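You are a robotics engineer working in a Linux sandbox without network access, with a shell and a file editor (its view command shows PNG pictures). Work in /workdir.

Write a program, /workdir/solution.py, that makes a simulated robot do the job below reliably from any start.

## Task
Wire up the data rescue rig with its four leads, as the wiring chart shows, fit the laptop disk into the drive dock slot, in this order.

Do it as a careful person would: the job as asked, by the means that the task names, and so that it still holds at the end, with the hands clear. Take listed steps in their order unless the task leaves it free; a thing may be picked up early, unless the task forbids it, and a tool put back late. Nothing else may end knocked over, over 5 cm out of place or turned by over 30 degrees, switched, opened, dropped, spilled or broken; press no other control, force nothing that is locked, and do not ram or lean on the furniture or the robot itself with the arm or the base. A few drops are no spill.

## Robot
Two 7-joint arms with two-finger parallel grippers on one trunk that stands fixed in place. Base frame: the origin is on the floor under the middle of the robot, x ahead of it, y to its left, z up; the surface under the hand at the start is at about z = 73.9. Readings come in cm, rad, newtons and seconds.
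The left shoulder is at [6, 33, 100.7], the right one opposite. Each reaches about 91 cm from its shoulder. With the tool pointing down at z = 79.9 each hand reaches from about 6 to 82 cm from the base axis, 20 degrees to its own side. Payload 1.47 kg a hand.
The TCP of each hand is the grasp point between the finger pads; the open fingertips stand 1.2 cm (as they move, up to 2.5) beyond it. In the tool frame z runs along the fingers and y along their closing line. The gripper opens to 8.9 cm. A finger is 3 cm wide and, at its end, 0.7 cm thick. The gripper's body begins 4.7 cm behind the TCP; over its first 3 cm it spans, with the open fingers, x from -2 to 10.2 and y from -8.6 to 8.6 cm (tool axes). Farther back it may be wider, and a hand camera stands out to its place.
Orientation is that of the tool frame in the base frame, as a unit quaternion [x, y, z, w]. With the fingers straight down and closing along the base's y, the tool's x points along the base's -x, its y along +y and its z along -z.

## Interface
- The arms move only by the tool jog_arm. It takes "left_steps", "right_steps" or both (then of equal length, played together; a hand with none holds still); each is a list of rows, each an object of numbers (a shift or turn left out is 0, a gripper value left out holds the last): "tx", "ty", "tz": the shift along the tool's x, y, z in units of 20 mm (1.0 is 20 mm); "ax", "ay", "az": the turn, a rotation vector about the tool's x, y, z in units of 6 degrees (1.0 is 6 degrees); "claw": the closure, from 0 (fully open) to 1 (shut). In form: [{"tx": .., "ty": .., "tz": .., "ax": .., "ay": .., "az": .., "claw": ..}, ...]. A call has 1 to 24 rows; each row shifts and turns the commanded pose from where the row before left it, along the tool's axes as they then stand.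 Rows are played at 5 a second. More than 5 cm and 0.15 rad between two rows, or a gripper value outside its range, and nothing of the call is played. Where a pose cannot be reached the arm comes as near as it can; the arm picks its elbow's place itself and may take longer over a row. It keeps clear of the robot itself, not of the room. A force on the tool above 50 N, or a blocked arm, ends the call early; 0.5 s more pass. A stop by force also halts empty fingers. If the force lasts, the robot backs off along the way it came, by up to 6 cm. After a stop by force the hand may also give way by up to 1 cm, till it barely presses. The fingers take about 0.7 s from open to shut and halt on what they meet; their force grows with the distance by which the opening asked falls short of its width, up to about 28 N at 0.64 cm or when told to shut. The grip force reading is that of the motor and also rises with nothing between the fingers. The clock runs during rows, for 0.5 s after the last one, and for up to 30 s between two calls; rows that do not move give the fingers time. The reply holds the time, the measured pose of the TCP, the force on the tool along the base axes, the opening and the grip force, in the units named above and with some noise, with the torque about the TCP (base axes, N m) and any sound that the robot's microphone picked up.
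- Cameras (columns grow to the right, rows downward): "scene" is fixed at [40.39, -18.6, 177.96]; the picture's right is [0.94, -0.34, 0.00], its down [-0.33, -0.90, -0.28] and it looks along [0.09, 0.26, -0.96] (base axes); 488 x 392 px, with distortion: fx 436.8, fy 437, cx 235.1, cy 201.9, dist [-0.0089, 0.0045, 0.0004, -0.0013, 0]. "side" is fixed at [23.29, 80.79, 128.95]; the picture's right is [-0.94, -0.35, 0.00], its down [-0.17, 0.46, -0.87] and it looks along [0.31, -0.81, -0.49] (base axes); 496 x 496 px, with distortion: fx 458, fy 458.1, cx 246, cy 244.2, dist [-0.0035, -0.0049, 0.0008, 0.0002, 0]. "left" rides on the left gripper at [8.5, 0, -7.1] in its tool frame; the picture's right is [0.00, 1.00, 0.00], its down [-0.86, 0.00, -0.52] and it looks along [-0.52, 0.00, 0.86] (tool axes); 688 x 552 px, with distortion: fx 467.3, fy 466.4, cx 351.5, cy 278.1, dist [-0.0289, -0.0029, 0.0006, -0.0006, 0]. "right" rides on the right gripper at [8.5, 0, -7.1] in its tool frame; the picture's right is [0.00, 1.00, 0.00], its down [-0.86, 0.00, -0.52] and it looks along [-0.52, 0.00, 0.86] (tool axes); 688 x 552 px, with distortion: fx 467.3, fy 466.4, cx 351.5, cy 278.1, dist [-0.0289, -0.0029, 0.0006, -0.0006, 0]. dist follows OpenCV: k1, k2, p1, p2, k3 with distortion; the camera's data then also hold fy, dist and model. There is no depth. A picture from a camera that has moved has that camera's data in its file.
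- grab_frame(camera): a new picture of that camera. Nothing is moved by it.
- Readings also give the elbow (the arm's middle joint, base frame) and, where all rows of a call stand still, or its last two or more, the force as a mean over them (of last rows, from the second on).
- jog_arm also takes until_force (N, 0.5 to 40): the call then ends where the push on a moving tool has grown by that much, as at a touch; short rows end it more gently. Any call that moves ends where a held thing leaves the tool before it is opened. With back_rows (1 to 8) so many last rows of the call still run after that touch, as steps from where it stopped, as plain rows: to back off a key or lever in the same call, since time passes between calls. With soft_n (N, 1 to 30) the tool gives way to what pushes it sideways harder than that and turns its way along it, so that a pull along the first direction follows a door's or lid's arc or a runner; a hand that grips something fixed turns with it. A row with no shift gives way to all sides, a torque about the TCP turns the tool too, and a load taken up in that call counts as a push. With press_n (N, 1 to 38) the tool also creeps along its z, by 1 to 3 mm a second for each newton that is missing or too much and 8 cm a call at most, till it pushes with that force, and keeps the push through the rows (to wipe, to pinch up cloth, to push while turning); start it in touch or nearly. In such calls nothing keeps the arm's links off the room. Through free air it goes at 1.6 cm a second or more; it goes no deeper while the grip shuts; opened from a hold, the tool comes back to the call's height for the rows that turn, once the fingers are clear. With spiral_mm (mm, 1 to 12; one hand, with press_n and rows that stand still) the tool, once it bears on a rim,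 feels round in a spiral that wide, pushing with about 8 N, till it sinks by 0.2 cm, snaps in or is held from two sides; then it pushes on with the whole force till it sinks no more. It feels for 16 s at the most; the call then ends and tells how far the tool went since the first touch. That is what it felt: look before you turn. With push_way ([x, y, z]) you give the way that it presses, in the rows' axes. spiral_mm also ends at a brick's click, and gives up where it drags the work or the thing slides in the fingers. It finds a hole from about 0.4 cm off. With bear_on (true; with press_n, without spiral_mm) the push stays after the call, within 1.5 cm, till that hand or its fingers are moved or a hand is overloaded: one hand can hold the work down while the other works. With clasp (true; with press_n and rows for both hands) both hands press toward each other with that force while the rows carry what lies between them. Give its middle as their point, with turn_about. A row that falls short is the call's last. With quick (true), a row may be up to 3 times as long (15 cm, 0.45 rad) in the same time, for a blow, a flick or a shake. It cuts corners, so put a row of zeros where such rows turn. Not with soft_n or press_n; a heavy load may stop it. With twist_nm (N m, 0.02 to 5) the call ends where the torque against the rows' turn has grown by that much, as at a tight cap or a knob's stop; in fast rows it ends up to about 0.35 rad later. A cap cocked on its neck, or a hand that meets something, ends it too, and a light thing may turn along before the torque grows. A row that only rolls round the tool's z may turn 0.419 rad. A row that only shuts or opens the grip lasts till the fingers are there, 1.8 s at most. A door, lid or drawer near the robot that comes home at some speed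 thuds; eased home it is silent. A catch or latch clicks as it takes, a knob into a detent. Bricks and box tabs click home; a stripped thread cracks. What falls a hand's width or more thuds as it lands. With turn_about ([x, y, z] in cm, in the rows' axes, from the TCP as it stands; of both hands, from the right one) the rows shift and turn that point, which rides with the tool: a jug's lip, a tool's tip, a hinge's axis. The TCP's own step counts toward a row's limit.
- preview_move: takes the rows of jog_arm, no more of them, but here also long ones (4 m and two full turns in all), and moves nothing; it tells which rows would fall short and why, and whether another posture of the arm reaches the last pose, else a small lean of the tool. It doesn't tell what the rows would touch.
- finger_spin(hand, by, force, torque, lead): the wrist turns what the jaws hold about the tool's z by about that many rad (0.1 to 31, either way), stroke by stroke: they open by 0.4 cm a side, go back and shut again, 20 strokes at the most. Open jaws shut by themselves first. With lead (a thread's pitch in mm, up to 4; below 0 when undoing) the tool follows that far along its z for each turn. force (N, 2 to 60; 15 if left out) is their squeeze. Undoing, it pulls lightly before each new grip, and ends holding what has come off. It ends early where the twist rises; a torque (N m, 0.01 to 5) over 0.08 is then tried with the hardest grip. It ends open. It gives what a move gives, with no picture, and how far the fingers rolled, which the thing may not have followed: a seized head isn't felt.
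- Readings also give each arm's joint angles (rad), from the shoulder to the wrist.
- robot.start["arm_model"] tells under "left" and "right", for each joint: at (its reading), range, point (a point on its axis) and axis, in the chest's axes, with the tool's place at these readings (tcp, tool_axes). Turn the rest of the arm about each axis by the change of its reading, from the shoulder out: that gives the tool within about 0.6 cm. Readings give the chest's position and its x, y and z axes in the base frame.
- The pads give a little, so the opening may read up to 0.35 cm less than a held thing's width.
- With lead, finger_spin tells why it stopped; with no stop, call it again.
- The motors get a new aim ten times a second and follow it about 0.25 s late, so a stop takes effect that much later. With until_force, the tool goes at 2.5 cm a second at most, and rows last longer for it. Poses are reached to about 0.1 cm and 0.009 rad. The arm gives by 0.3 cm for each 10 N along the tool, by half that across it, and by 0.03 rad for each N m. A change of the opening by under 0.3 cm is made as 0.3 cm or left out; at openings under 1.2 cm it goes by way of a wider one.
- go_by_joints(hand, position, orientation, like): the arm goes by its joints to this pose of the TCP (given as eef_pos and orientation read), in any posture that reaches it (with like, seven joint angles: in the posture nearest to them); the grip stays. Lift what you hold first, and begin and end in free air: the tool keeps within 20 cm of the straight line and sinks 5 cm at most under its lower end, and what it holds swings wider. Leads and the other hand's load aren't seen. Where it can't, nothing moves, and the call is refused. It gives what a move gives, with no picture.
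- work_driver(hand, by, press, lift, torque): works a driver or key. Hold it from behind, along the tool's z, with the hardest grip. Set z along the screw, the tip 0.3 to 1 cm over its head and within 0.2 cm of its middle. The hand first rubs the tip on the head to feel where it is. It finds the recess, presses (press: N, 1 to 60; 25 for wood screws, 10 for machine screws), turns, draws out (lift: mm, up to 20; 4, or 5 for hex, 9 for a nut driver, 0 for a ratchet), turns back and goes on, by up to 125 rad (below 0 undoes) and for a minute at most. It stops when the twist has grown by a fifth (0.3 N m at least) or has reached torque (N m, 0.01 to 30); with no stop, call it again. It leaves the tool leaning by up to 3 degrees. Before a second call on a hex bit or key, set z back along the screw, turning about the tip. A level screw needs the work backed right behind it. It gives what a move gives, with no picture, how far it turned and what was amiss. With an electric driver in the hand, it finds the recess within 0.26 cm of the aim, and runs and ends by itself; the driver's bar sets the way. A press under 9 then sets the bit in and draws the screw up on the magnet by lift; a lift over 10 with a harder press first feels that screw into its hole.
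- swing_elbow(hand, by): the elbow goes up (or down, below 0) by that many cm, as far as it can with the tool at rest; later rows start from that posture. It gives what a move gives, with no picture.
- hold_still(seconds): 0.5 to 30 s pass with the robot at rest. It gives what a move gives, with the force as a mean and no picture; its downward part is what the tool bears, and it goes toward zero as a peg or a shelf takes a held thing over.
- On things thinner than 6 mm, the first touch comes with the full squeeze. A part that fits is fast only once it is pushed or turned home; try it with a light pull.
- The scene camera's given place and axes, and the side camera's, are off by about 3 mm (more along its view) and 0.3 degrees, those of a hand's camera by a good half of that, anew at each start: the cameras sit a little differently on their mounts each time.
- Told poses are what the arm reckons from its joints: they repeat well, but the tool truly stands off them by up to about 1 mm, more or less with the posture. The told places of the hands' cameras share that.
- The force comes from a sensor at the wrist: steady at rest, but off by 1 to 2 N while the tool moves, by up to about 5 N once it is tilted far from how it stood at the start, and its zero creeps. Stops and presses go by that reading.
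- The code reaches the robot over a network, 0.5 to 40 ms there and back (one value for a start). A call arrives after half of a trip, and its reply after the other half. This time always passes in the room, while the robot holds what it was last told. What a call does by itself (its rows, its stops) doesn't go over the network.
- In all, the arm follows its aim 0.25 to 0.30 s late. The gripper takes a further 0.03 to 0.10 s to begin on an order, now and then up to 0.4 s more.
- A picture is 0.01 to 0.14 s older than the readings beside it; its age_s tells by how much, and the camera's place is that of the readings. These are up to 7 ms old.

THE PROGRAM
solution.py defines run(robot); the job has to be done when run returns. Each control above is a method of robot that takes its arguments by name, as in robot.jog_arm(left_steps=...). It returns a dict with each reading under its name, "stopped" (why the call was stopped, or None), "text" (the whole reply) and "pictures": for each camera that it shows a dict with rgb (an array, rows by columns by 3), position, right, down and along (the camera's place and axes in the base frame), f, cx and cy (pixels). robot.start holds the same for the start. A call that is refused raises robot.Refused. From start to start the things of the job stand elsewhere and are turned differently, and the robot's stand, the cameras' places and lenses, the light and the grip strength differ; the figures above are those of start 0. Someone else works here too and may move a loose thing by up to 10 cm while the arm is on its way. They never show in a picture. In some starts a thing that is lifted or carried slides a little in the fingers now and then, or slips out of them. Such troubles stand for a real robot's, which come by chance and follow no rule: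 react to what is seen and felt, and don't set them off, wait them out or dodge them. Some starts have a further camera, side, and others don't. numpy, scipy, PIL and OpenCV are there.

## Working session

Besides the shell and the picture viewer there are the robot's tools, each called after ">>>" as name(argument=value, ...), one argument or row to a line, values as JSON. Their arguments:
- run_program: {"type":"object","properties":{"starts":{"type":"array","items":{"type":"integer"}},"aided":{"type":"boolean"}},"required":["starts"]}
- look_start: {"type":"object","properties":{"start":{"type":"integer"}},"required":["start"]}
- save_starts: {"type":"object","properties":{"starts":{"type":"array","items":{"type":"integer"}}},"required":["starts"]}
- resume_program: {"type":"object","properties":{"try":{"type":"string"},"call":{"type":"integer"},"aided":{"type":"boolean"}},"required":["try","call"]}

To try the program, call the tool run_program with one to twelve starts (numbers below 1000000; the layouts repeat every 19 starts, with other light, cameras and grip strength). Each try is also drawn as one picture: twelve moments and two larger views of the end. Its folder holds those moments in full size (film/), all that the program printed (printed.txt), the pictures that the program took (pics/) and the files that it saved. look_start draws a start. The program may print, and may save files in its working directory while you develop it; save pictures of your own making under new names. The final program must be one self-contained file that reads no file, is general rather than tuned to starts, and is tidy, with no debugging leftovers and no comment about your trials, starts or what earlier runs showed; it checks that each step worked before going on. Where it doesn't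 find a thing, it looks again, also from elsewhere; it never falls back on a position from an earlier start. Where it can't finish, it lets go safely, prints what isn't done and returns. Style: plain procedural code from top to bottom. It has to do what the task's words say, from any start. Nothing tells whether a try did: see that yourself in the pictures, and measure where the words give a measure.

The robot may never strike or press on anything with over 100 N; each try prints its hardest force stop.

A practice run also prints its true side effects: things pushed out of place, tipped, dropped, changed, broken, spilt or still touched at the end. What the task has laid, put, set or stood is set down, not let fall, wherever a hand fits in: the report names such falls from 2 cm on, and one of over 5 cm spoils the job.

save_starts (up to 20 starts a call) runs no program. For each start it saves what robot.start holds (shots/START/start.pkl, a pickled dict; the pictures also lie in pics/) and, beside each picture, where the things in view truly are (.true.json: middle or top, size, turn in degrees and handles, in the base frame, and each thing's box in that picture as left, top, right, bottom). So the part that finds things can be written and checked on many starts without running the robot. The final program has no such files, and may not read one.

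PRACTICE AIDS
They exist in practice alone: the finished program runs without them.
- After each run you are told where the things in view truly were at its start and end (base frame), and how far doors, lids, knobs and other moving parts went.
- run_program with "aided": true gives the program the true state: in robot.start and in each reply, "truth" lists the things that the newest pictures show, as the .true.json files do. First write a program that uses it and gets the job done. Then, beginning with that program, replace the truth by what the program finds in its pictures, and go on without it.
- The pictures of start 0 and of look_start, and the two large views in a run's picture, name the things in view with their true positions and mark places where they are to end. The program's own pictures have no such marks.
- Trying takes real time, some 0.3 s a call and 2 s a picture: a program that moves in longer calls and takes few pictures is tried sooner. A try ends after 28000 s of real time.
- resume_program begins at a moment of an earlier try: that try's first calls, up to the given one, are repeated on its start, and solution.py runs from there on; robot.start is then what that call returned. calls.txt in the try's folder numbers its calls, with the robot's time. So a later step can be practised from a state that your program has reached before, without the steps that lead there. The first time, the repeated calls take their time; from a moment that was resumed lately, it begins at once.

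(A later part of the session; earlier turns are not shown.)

View /workdir/runs/039_start189/film.png

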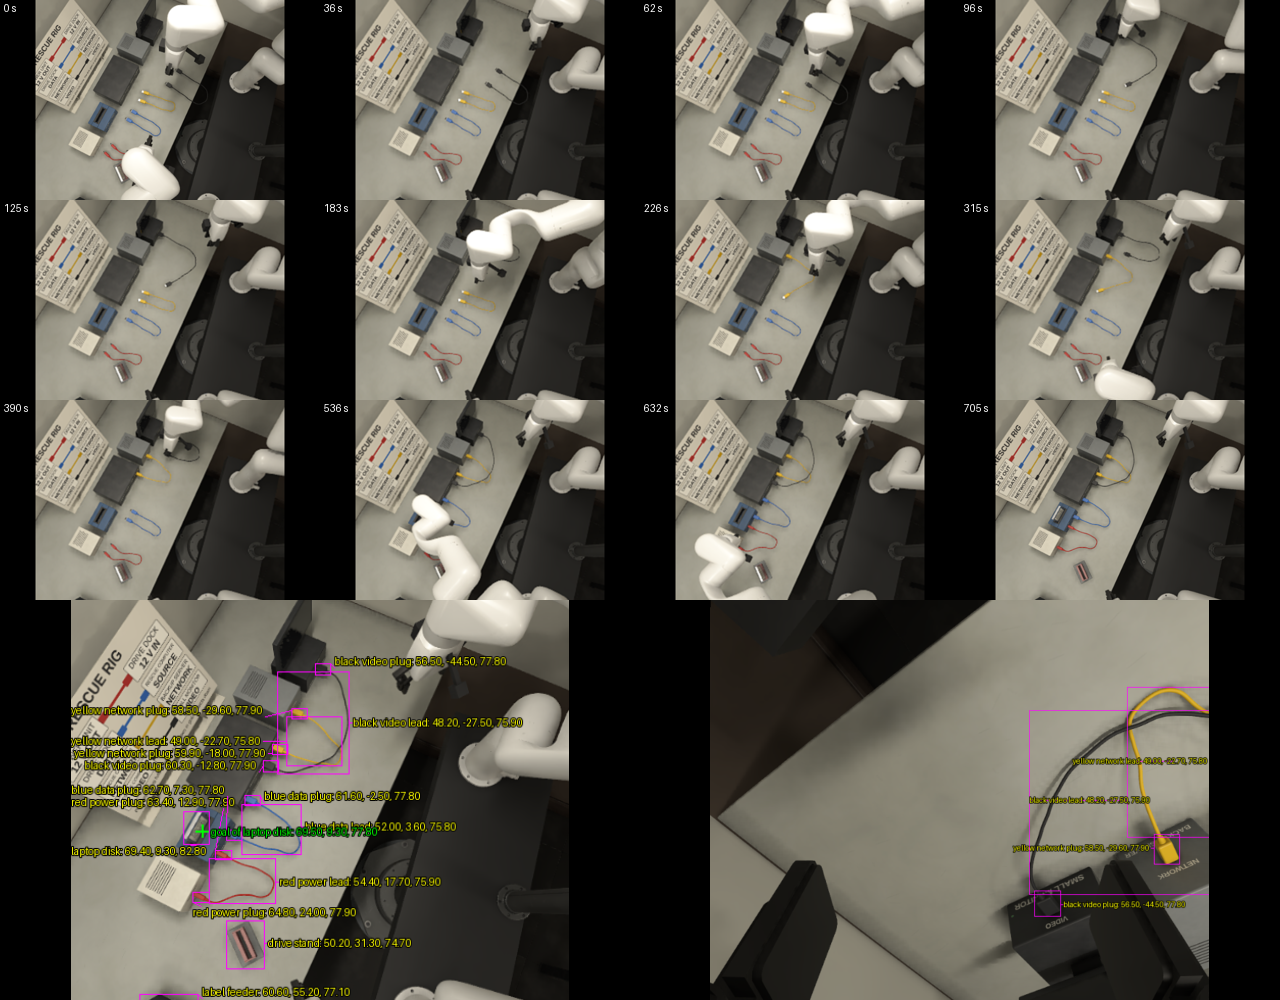

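>>> run_program(
  starts=[198,199,200,201,202,203,204,205,206,207,208,209],
)

```text
start 198: the program ran to its end; ended at 618 s after 484 calls; force stops 0; side effects: none; picture: runs/040_start198/film.png
truly, at the start (base frame, cm): red power lead middle [45.8, 17.2, 73.3]; red power plug middle [56.6, 19.1, 73.6], turned -94.0 degrees; red power plug middle [56.3, 14.1, 73.6], turned -94.0 degrees; blue data lead middle [41.2, 4.3, 73.3]; blue data plug middle [49.3, 11.7, 73.5], turned -61.0 degrees; blue data plug middle [51.8, 7.3, 73.5], turned -61.0 degrees; yellow network lead middle [43.4, -18.5, 73.3]; yellow network plug middle [54.4, -17.4, 73.7], turned -98.0 degrees; yellow network plug middle [53.8, -22.4, 73.7], turned -98.0 degrees; black video lead middle [38.2, -30.5, 73.3]; black video plug middle [51.7, -26.1, 73.6], turned -93.0 degrees; black video plug middle [51.3, -36.1, 73.6], turned -93.0 degrees; laptop disk middle [49.1, 36.7, 78.7], turned 18.0 degrees; drive dock slot top [67.3, 14.1, 77.4], turned -91.0 degrees; drive stand middle [49.1, 36.7, 74.4], turned 18.0 degrees
truly, at the end (base frame, cm): red power lead middle [50.8, 22.7, 75.5]; red power plug middle [61.0, 28.2, 77.5], turned -90.0 degrees; red power plug middle [60.9, 17.0, 77.5], turned -91.0 degrees; blue data lead middle [50.5, 6.6, 75.6]; blue data plug middle [60.8, 11.4, 77.5], turned -90.0 degrees; blue data plug middle [60.7, 1.5, 77.5], turned -91.0 degrees; yellow network lead middle [50.4, -19.8, 75.4]; yellow network plug middle [60.7, -14.1, 77.5], turned -91.0 degrees; yellow network plug middle [60.6, -25.8, 77.5], turned -91.0 degrees; black video lead middle [50.1, -24.7, 75.5]; black video plug middle [60.5, -8.9, 77.5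], turned -90.0 degrees; black video plug middle [60.2, -40.8, 77.5], turned -91.0 degrees; laptop disk middle [67.3, 14.2, 82.4], turned -91.0 degrees; drive dock slot top [67.3, 14.1, 77.4], turned -91.0 degrees; drive stand middle [49.1, 36.7, 74.4], turned 18.0 degrees; return label middle [48.4, 58.9, 80.6], turned -91.0 degrees

start 199: the program ran to its end; ended at 584 s after 466 calls; force stops 0; side effects: none; picture: runs/040_start199/film.png
truly, at the start (base frame, cm): red power lead middle [38.8, 30.7, 75.0]; red power plug middle [49.9, 31.6, 75.3], turned -109.0 degrees; red power plug middle [48.3, 26.9, 75.3], turned -109.0 degrees; blue data lead middle [38.5, 21.0, 75.0]; blue data plug middle [48.5, 16.7, 75.2], turned -126.0 degrees; blue data plug middle [45.6, 12.6, 75.2], turned -126.0 degrees; yellow network lead middle [38.9, -14.6, 75.3]; yellow network plug middle [47.5, -7.2, 75.4], turned -64.0 degrees; yellow network plug middle [49.6, -11.9, 75.4], turned -61.0 degrees; black video lead middle [34.7, -17.3, 74.9]; black video plug middle [48.4, -20.1, 75.2], turned -117.0 degrees; black video plug middle [43.8, -28.0, 75.2], turned -118.0 degrees; laptop disk middle [36.1, 36.2, 80.4], turned -5.0 degrees; drive dock slot top [62.3, 16.8, 79.1], turned -95.0 degrees; drive stand middle [36.1, 36.2, 76.1], turned -5.0 degrees; return label middle [46.6, 62.7, 82.2], turned -95.0 degrees
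truly, at the end (base frame, cm): red power lead middle [46.6, 25.3, 77.2]; red power plug middle [57.0, 31.2, 79.2], turned -95.0 degrees; red power plug middle [56.1, 20.1, 79.2], turned -95.0 degrees; blue data lead middle [45.0, 10.4, 77.2]; blue data plug middle [55.6, 14.5, 79.2], turned -95.0 degrees; blue data plug middle [54.8, 4.6, 79.1], turned -95.0 degrees; yellow network lead middle [43.0, -15.9, 77.1]; yellow network plug middle [53.7, -11.0, 79.2], turned -94.0 degrees; yellow network plug middle [52.7, -22.6, 79.2], turned -95.0 degrees; black video lead middle [42.3, -20.8, 77.2]; black video plug middle [53.9, -5.7, 79.2], turned -94.0 degrees; black video plug middle [51.3, -37.5, 79.2], turned -95.0 degrees; laptop disk middle [62.2, 16.7, 84.1], turned -95.0 degrees; drive dock slot top [62.3, 16.8, 79.1], turned -95.0 degrees; drive stand middle [36.1, 36.2, 76.1], turned -5.0 degrees; return label middle [46.6, 62.7, 82.2], turned -95.0 degrees

start 200: the program ran to its end; ended at 611 s after 480 calls; force stops 0; side effects: none; picture: runs/040_start200/film.png
truly, at the start (base frame, cm): red power lead middle [40.9, 24.5, 75.2]; red power plug middle [51.1, 28.3, 75.5], turned -83.0 degrees; red power plug middle [51.8, 23.4, 75.5], turned -83.0 degrees; blue data lead middle [42.9, 5.6, 75.2]; blue data plug middle [52.1, 11.5, 75.4], turned -70.0 degrees; blue data plug middle [53.8, 6.8, 75.4], turned -70.0 degrees; yellow network lead middle [38.8, -12.5, 75.2]; yellow network plug middle [49.8, -14.4, 75.6], turned -113.0 degrees; yellow network plug middle [47.8, -19.0, 75.6], turned -113.0 degrees; black video lead middle [28.3, -35.3, 75.1]; black video plug middle [38.9, -26.0, 75.4], turned -69.0 degrees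; black video plug middle [42.4, -35.3, 75.4], turned -69.0 degrees; laptop disk middle [45.0, 41.9, 80.6], turned 28.0 degrees; drive dock slot top [63.6, 16.1, 79.3], turned -92.0 degrees; drive stand middle [45.0, 41.9, 76.3], turned 28.0 degrees; wiring chart middle [83.1, 0.9, 92.0], turned -87.0 degrees
truly, at the end (base frame, cm): red power lead middle [47.4, 25.0, 77.4]; red power plug middle [57.7, 30.3, 79.4], turned -92.0 degrees; red power plug middle [57.3, 19.1, 79.4], turned -92.0 degrees; blue data lead middle [46.7, 8.9, 77.4]; blue data plug middle [57.1, 13.5, 79.4], turned -92.0 degrees; blue data plug middle [56.7, 3.6, 79.4], turned -92.0 degrees; yellow network lead middle [45.9, -17.5, 77.3]; yellow network plug middle [56.4, -12.0, 79.4], turned -92.0 degrees; yellow network plug middle [56.0, -23.7, 79.4], turned -92.0 degrees; black video lead middle [45.5, -22.4, 77.4]; black video plug middle [56.3, -6.8, 79.3], turned -92.0 degrees; black video plug middle [55.2, -38.6, 79.4], turned -92.0 degrees; laptop disk middle [63.6, 16.1, 84.3], turned -92.0 degrees; drive dock slot top [63.6, 16.1, 79.3], turned -92.0 degrees; drive stand middle [45.0, 41.9, 76.3], turned 28.0 degrees; return label middle [45.8, 61.2, 82.4], turned -92.0 degrees

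start 201: the program ran to its end; ended at 747 s after 561 calls; force stops 0; side effects: none; picture: runs/040_start201/film.png
truly, at the start (base frame, cm): red power lead middle [42.2, 16.1, 73.5]; red power plug middle [52.1, 20.7, 73.8], turned -78.0 degrees; red power plug middle [53.2, 15.8, 73.8], turned -78.0 degrees; blue data lead middle [43.7, 2.7, 73.6]; blue data plug middle [53.2, 8.0, 73.7], turned -73.0 degrees; blue data plug middle [54.6, 3.2, 73.7], turned -73.0 degrees; yellow network lead middle [37.2, -1.8, 73.6]; yellow network plug middle [47.8, -4.6, 74.0], turned -120.0 degrees; yellow network plug middle [45.6, -9.1, 73.9], turned -118.0 degrees; black video lead middle [41.1, -27.3, 73.5]; black video plug middle [55.2, -28.9, 73.8], turned -117.0 degrees; black video plug middle [50.7, -37.8, 73.8], turned -117.0 degrees; laptop disk middle [55.8, 38.4, 79.0], turned -1.0 degrees; drive dock slot top [69.7, 15.7, 77.6], turned -92.0 degrees; drive stand middle [55.8, 38.4, 74.6], turned -1.0 degrees
truly, at the end (base frame, cm): red power lead middle [53.4, 24.6, 75.7]; red power plug middle [63.7, 29.9, 77.7], turned -92.0 degrees; red power plug middle [63.4, 18.7, 77.7], turned -92.0 degrees; blue data lead middle [52.9, 7.5, 75.8]; blue data plug middle [63.2, 13.1, 77.7], turned -92.0 degrees; blue data plug middle [62.9, 3.2, 77.8], turned -92.0 degrees; yellow network lead middle [52.4, -17.0, 75.6]; yellow network plug middle [62.7, -12.4, 77.8], turned -92.0 degrees; yellow network plug middle [62.4, -24.1, 77.7], turned -92.0 degrees; black video lead middle [51.9, -22.9, 75.7]; black video plug middle [62.6, -7.2, 77.7], turned -91.0 degrees; black video plug middle [61.8, -39.0, 77.7], turned -92.0 degrees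; laptop disk middle [69.7, 15.7, 82.6], turned -92.0 degrees; drive dock slot top [69.7, 15.7, 77.6], turned -92.0 degrees; drive stand middle [55.8, 38.4, 74.6], turned -1.0 degrees; return label middle [51.5, 60.7, 80.8], turned -92.0 degrees

start 202: the program ran to its end; ended at 554 s after 462 calls; force stops 0; side effects: none; picture: runs/040_start202/film.png
truly, at the start (base frame, cm): red power lead middle [42.3, 27.1, 75.2]; red power plug middle [52.7, 30.2, 75.5], turned -87.0 degrees; red power plug middle [53.0, 25.2, 75.5], turned -87.0 degrees; blue data lead middle [41.7, 9.4, 75.2]; blue data plug middle [49.3, 17.3, 75.4], turned -57.0 degrees; blue data plug middle [52.0, 13.1, 75.4], turned -57.0 degrees; yellow network lead middle [45.6, -9.2, 75.2]; yellow network plug middle [56.7, -9.1, 75.6], turned -103.0 degrees; yellow network plug middle [55.6, -14.0, 75.6], turned -103.0 degrees; black video lead middle [38.4, -31.1, 75.2]; black video plug middle [49.7, -22.5, 75.4], turned -73.0 degrees; black video plug middle [52.6, -32.0, 75.4], turned -73.0 degrees; laptop disk middle [51.8, 43.6, 80.6], turned 17.0 degrees; drive dock slot top [65.2, 17.8, 79.3], turned -84.0 degrees; drive stand middle [51.8, 43.6, 76.3], turned 17.0 degrees; return label middle [41.1, 59.9, 82.4], turned -84.0 degrees
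truly, at the end (base frame, cm): red power lead middle [47.9, 24.4, 77.4]; red power plug middle [57.3, 31.0, 79.4], turned -84.0 degrees; red power plug middle [58.5, 19.9, 79.4], turned -84.0 degrees; blue data lead middle [49.5, 8.3, 77.4]; blue data plug middle [59.1, 14.3, 79.4], turned -84.0 degrees; blue data plug middle [60.2, 4.5, 79.4], turned -84.0 degrees; yellow network lead middle [52.6, -17.9, 77.3]; yellow network plug middle [62.1, -11.0, 79.4], turned -84.0 degrees; yellow network plug middle [63.4, -22.6, 79.4], turned -84.0 degrees; black video lead middle [52.8, -22.8, 77.4]; black video plug middle [61.3, -5.9, 79.4], turned -84.0 degrees; black video plug middle [64.8, -37.5, 79.4], turned -85.0 degrees; laptop disk middle [65.2, 17.8, 84.3], turned -84.0 degrees; drive dock slot top [65.2, 17.8, 79.3], turned -84.0 degrees; return label middle [41.1, 59.9, 82.4], turned -84.0 degrees; drive stand middle [51.6, 43.5, 76.3], turned 17.0 degrees

start 203: the program ran to its end; ended at 614 s after 479 calls; force stops 0; side effects: none; picture: runs/040_start203/film.png
truly, at the start (base frame, cm): red power lead middle [44.3, 22.7, 74.0]; red power plug middle [55.2, 22.7, 74.3], turned -103.0 degrees; red power plug middle [54.1, 17.8, 74.3], turned -103.0 degrees; blue data lead middle [53.3, 7.7, 73.9]; blue data plug middle [63.7, 11.2, 74.2], turned -84.0 degrees; blue data plug middle [64.2, 6.3, 74.2], turned -84.0 degrees; yellow network lead middle [49.1, -14.0, 74.0]; yellow network plug middle [60.5, -15.9, 74.4], turned -110.0 degrees; yellow network plug middle [57.8, -20.0, 74.4], turned -108.0 degrees; black video lead middle [38.6, -22.3, 73.9]; black video plug middle [51.7, -26.9, 74.2], turned -130.0 degrees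; black video plug middle [45.9, -34.7, 74.2], turned -130.0 degrees; laptop disk middle [59.0, 33.0, 79.4], turned -16.0 degrees; drive dock slot top [74.3, 12.9, 78.1], turned -97.0 degrees
truly, at the end (base frame, cm): red power lead middle [58.9, 23.2, 76.1]; red power plug middle [69.5, 27.6, 78.2], turned -97.0 degrees; red power plug middle [68.2, 16.5, 78.2], turned -97.0 degrees; blue data lead middle [56.8, 7.2, 76.2]; blue data plug middle [67.6, 10.9, 78.2], turned -97.0 degrees; blue data plug middle [66.4, 1.1, 78.1], turned -97.0 degrees; yellow network lead middle [53.9, -19.0, 76.1]; yellow network plug middle [64.8, -14.4, 78.2], turned -96.0 degrees; yellow network plug middle [63.4, -26.0, 78.2], turned -97.0 degrees; black video lead middle [53.1, -23.9, 76.2]; black video plug middle [65.2, -9.3, 78.2], turned -96.0 degrees; black video plug middle [61.4, -40.9, 78.1], turned -97.0 degrees; laptop disk middle [74.3, 13.0, 83.1], turned -97.0 degrees; drive dock slot top [74.3, 12.9, 78.1], turned -97.0 degrees; drive stand middle [58.9, 33.0, 75.0], turned -16.0 degrees; return label middle [60.2, 59.4, 81.2], turned -97.0 degrees

start 204: the program ran to its end; ended at 563 s after 448 calls; force stops 0; side effects: none; picture: runs/040_start204/film.png
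truly, at the start (base frame, cm): red power lead middle [47.9, 23.5, 74.3]; red power plug middle [58.3, 26.7, 74.6], turned -86.0 degrees; red power plug middle [58.7, 21.7, 74.6], turned -86.0 degrees; blue data lead middle [48.6, 3.7, 74.3]; blue data plug middle [59.5, 3.5, 74.5], turned -104.0 degrees; blue data plug middle [58.3, -1.3, 74.5], turned -104.0 degrees; yellow network lead middle [47.9, -24.3, 74.3]; yellow network plug middle [56.0, -16.7, 74.7], turned -60.0 degrees; yellow network plug middle [58.5, -21.0, 74.7], turned -60.0 degrees; black video lead middle [44.3, -43.1, 74.3]; black video plug middle [53.3, -32.2, 74.6], turned -60.0 degrees; black video plug middle [58.3, -40.9, 74.6], turned -60.0 degrees; laptop disk middle [50.3, 32.8, 79.7], turned -1.0 degrees; drive dock slot top [72.7, 10.5, 78.4], turned -93.0 degrees; drive stand middle [50.3, 32.8, 75.4], turned -1.0 degrees
truly, at the end (base frame, cm): red power lead middle [56.6, 19.7, 76.5]; red power plug middle [66.9, 24.8, 78.5], turned -93.0 degrees; red power plug middle [66.4, 13.6, 78.5], turned -93.0 degrees; blue data lead middle [55.7, 3.6, 76.6]; blue data plug middle [66.2, 8.0, 78.5], turned -93.0 degrees; blue data plug middle [65.7, -1.8, 78.5], turned -93.0 degrees; yellow network lead middle [54.7, -22.8, 76.4]; yellow network plug middle [65.2, -17.4, 78.5], turned -92.0 degrees; yellow network plug middle [64.7, -29.1, 78.5], turned -93.0 degrees; black video lead middle [54.2, -27.7, 76.6]; black video plug middle [65.2, -12.2, 78.5], turned -92.0 degrees; black video plug middle [63.8, -44.1, 78.5], turned -93.0 degrees; laptop disk middle [72.7, 10.6, 83.4], turned -93.0 degrees; drive dock slot top [72.7, 10.5, 78.4], turned -93.0 degrees; drive stand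 middle [50.3, 32.8, 75.4], turned -1.0 degrees; return label middle [55.4, 55.9, 81.6], turned -93.0 degrees

start 205: the program ran to its end; ended at 643 s after 499 calls; force stops 0; side effects: none; picture: runs/040_start205/film.png
truly, at the start (base frame, cm): red power lead middle [34.8, 29.2, 75.2]; red power plug middle [44.7, 24.6, 75.5], turned -128.0 degrees; red power plug middle [41.6, 20.7, 75.5], turned -128.0 degrees; blue data lead middle [41.8, 8.7, 75.2]; blue data plug middle [51.8, 13.1, 75.4], turned -79.0 degrees; blue data plug middle [52.7, 8.2, 75.4], turned -79.0 degrees; yellow network lead middle [31.5, -1.4, 75.2]; yellow network plug middle [42.7, -0.9, 75.6], turned -100.0 degrees; yellow network plug middle [41.7, -5.8, 75.6], turned -100.0 degrees; black video lead middle [30.0, -28.5, 75.1]; black video plug middle [41.0, -19.5, 75.4], turned -71.0 degrees; black video plug middle [44.2, -29.0, 75.4], turned -71.0 degrees; laptop disk middle [46.7, 39.8, 80.6], turned -24.0 degrees; drive dock slot top [63.6, 20.3, 79.3], turned -90.0 degrees; drive stand middle [46.7, 39.8, 76.3], turned -24.0 degrees
truly, at the end (base frame, cm): red power lead middle [47.0, 28.7, 77.4]; red power plug middle [57.1, 34.3, 79.4], turned -90.0 degrees; red power plug middle [57.1, 23.1, 79.4], turned -90.0 degrees; blue data lead middle [46.9, 12.5, 77.4]; blue data plug middle [57.1, 17.5, 79.4], turned -90.0 degrees; blue data plug middle [57.1, 7.6, 79.4], turned -90.0 degrees; yellow network lead middle [47.1, -13.8, 77.3]; yellow network plug middle [57.3, -8.0, 79.4], turned -90.0 degrees; yellow network plug middle [57.4, -19.6, 79.4], turned -90.0 degrees; black video lead middle [46.8, -18.7, 77.4]; black video plug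 middle [57.1, -2.8, 79.4], turned -89.0 degrees; black video plug middle [57.2, -34.6, 79.4], turned -90.0 degrees; laptop disk middle [63.5, 20.4, 84.3], turned -90.0 degrees; drive dock slot top [63.6, 20.3, 79.3], turned -90.0 degrees; drive stand middle [46.6, 39.8, 76.3], turned -24.0 degrees; return label middle [44.1, 64.8, 82.4], turned -90.0 degrees

start 206: the program ran to its end; ended at 570 s after 457 calls; force stops 0; side effects: none; picture: runs/040_start206/film.png
truly, at the start (base frame, cm): red power lead middle [44.4, 20.7, 73.6]; red power plug middle [52.4, 28.1, 73.8], turned -61.0 degrees; red power plug middle [54.9, 23.7, 73.8], turned -61.0 degrees; blue data lead middle [42.4, 7.4, 73.5]; blue data plug middle [53.2, 6.1, 73.7], turned -110.0 degrees; blue data plug middle [51.5, 1.4, 73.7], turned -110.0 degrees; yellow network lead middle [38.7, -7.1, 73.6]; yellow network plug middle [49.5, -4.3, 73.9], turned -88.0 degrees; yellow network plug middle [49.6, -9.3, 73.9], turned -88.0 degrees; black video lead middle [41.8, -26.9, 73.5]; black video plug middle [55.0, -21.6, 73.8], turned -89.0 degrees; black video plug middle [55.2, -31.6, 73.8], turned -89.0 degrees; laptop disk middle [54.1, 40.6, 79.0], turned -16.0 degrees; drive dock slot top [67.7, 16.0, 77.7], turned -92.0 degrees; drive stand middle [54.1, 40.6, 74.6], turned -16.0 degrees; return label middle [49.8, 61.1, 80.8], turned -92.0 degrees
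truly, at the end (base frame, cm): red power lead middle [51.5, 24.9, 75.8]; red power plug middle [61.7, 30.2, 77.8], turned -92.0 degrees; red power plug middle [61.4, 19.0, 77.7], turned -92.0 degrees; blue data lead middle [50.8, 8.7, 75.8]; blue data plug middle [61.1, 13.4, 77.7], turned -92.0 degrees; blue data plug middle [60.8, 3.5, 77.8], turned -92.0 degrees; yellow network lead middle [50.0, -17.6, 75.7]; yellow network plug middle [60.5, -12.1, 77.8], turned -92.0 degrees; yellow network plug middle [60.1, -23.8, 77.7], turned -92.0 degrees; black video lead middle [49.5, -22.6, 75.8]; black video plug middle [60.4, -6.9, 77.8], turned -90.0 degrees; black video plug middle [59.3, -38.8, 77.7], turned -92.0 degrees; laptop disk middle [67.6, 15.9, 82.6], turned -92.0 degrees; drive dock slot top [67.7, 16.0, 77.7], turned -92.0 degrees; drive stand middle [54.1, 40.6, 74.6], turned -16.0 degrees; return label middle [49.8, 61.1, 80.8], turned -92.0 degrees

start 207: the program ran to its end; ended at 582 s after 469 calls; force stops 0; side effects: none; picture: runs/040_start207/film.png
truly, at the start (base frame, cm): red power lead middle [42.2, 20.0, 73.5]; red power plug middle [52.3, 24.1, 73.8], turned -81.0 degrees; red power plug middle [53.1, 19.2, 73.8], turned -81.0 degrees; blue data lead middle [45.1, 1.4, 73.4]; blue data plug middle [55.5, -1.9, 73.7], turned -120.0 degrees; blue data plug middle [53.0, -6.2, 73.7], turned -120.0 degrees; yellow network lead middle [43.2, -7.2, 73.5]; yellow network plug middle [53.5, -11.6, 73.9], turned -127.0 degrees; yellow network plug middle [50.5, -15.6, 73.9], turned -127.0 degrees; black video lead middle [30.8, -41.2, 73.4]; black video plug middle [39.1, -29.7, 73.7], turned -57.0 degrees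; black video plug middle [44.6, -38.1, 73.7], turned -57.0 degrees; laptop disk middle [49.5, 33.5, 78.9], turned 12.0 degrees; drive dock slot top [67.0, 9.8, 77.6], turned -91.0 degrees; drive stand middle [49.5, 33.5, 74.5], turned 12.0 degrees
truly, at the end (base frame, cm): red power lead middle [50.7, 18.4, 75.6]; red power plug middle [60.8, 23.9, 77.7], turned -91.0 degrees; red power plug middle [60.6, 12.7, 77.7], turned -91.0 degrees; blue data lead middle [50.2, 2.3, 75.8]; blue data plug middle [60.5, 7.1, 77.7], turned -91.0 degrees; blue data plug middle [60.3, -2.8, 77.7], turned -91.0 degrees; yellow network lead middle [49.9, -24.1, 75.6]; yellow network plug middle [60.2, -18.4, 77.7], turned -91.0 degrees; yellow network plug middle [60.0, -30.1, 77.7], turned -91.0 degrees; black video lead middle [49.6, -29.0, 75.7]; black video plug middle [60.1, -13.2, 77.7], turned -91.0 degrees; black video plug middle [59.5, -45.1, 77.7], turned -91.0 degrees; laptop disk middle [67.0, 9.8, 82.6], turned -91.0 degrees; drive dock slot top [67.0, 9.8, 77.6], turned -91.0 degrees; drive stand middle [49.5, 33.5, 74.5], turned 12.0 degrees; return label middle [48.5, 54.6, 80.7], turned -91.0 degrees

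start 208: the program ran to its end; ended at 694 s after 541 calls; force stops 0; side effects: none; picture: runs/040_start208/film.png
truly, at the start (base frame, cm): red power lead middle [50.1, 24.2, 74.9]; red power plug middle [61.2, 25.8, 75.2], turned -112.0 degrees; red power plug middle [59.3, 21.2, 75.2], turned -112.0 degrees; blue data lead middle [45.8, 5.8, 74.8]; blue data plug middle [56.7, 6.2, 75.1], turned -101.0 degrees; blue data plug middle [55.7, 1.3, 75.1], turned -101.0 degrees; yellow network lead middle [42.6, -7.8, 74.9]; yellow network plug middle [53.5, -5.6, 75.3], turned -92.0 degrees; yellow network plug middle [53.4, -10.6, 75.3], turned -91.0 degrees; black video lead middle [28.8, -20.0, 74.6]; black video plug middle [43.0, -19.0, 75.1], turned -106.0 degrees; black video plug middle [40.2, -28.6, 75.1], turned -106.0 degrees; laptop disk middle [50.3, 31.3, 80.3], turned -44.0 degrees; drive dock slot top [69.5, 9.3, 79.0], turned -97.0 degrees; drive stand middle [50.3, 31.3, 75.9], turned -44.0 degrees
truly, at the end (base frame, cm): red power lead middle [54.4, 17.7, 77.1]; red power plug middle [64.8, 24.0, 79.1], turned -97.0 degrees; red power plug middle [63.4, 12.9, 79.1], turned -97.0 degrees; blue data lead middle [52.0, 3.6, 77.1]; blue data plug middle [62.7, 7.3, 79.1], turned -97.0 degrees; blue data plug middle [61.6, -2.5, 79.0], turned -97.0 degrees; yellow network lead middle [49.0, -22.7, 77.0]; yellow network plug middle [59.9, -18.0, 79.1], turned -96.0 degrees; yellow network plug middle [58.5, -29.7, 79.1], turned -97.0 degrees; black video lead middle [48.2, -27.5, 77.1]; black video plug middle [60.3, -12.8, 79.1], turned -97.0 degrees; black video plug middle [56.5, -44.5, 79.0], turned -97.0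 degrees; laptop disk middle [69.5, 9.3, 84.0], turned -97.0 degrees; drive dock slot top [69.5, 9.3, 79.0], turned -97.0 degrees; drive stand middle [50.2, 31.3, 75.9], turned -44.0 degrees; label feeder middle [60.6, 55.2, 78.3], turned -97.0 degrees

start 209: the program ran to its end; ended at 663 s after 514 calls; force stops 0; side effects: none; picture: runs/040_start209/film.png
truly, at the start (base frame, cm): red power lead middle [38.6, 25.1, 73.8]; red power plug middle [47.1, 32.0, 74.0], turned -64.0 degrees; red power plug middle [49.3, 27.5, 74.0], turned -64.0 degrees; blue data lead middle [42.6, 2.2, 73.9]; blue data plug middle [51.8, 8.0, 73.9], turned -71.0 degrees; blue data plug middle [53.5, 3.3, 74.0], turned -70.0 degrees; yellow network lead middle [46.4, -0.9, 73.8]; yellow network plug middle [57.5, -3.9, 74.1], turned -118.0 degrees; yellow network plug middle [54.2, -8.3, 74.1], turned -115.0 degrees; black video lead middle [34.6, -23.2, 73.7]; black video plug middle [46.8, -16.0, 74.0], turned -80.0 degrees; black video plug middle [48.5, -25.8, 74.0], turned -80.0 degrees; laptop disk middle [43.0, 40.7, 79.2], turned -14.0 degrees; drive dock slot top [67.4, 23.1, 77.9], turned -89.0 degrees; drive stand middle [43.0, 40.7, 74.8], turned -14.0 degrees; return label middle [46.9, 67.0, 81.0], turned -89.0 degrees
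truly, at the end (base frame, cm): red power lead middle [50.7, 31.0, 75.9]; red power plug middle [60.6, 36.9, 77.9], turned -88.0 degrees; red power plug middle [60.9, 25.7, 77.9], turned -88.0 degrees; blue data lead middle [50.9, 14.9, 76.0]; blue data plug middle [61.0, 20.1, 77.9], turned -88.0 degrees; blue data plug middle [61.3, 10.2, 77.9], turned -89.0 degrees; yellow network lead middle [51.8, -11.5, 75.9]; yellow network plug middle [61.9, -5.4, 77.9], turned -88.0 degrees; yellow network plug middle [62.2, -17.1, 77.9], turned -89.0 degrees; black video lead middle [51.7, -16.4, 76.0]; black video plug middle [61.6, -0.2, 78.0], turned -88.0 degrees; black video plug middle [62.4, -32.1, 77.9], turned -89.0 degrees; laptop disk middle [67.4, 23.1, 82.8], turned -89.0 degrees; drive dock slot top [67.4, 23.1, 77.9], turned -89.0 degrees; drive stand middle [43.0, 40.7, 74.8], turned -14.0 degrees; return label middle [46.9, 67.0, 81.0], turned -89.0 degrees
```

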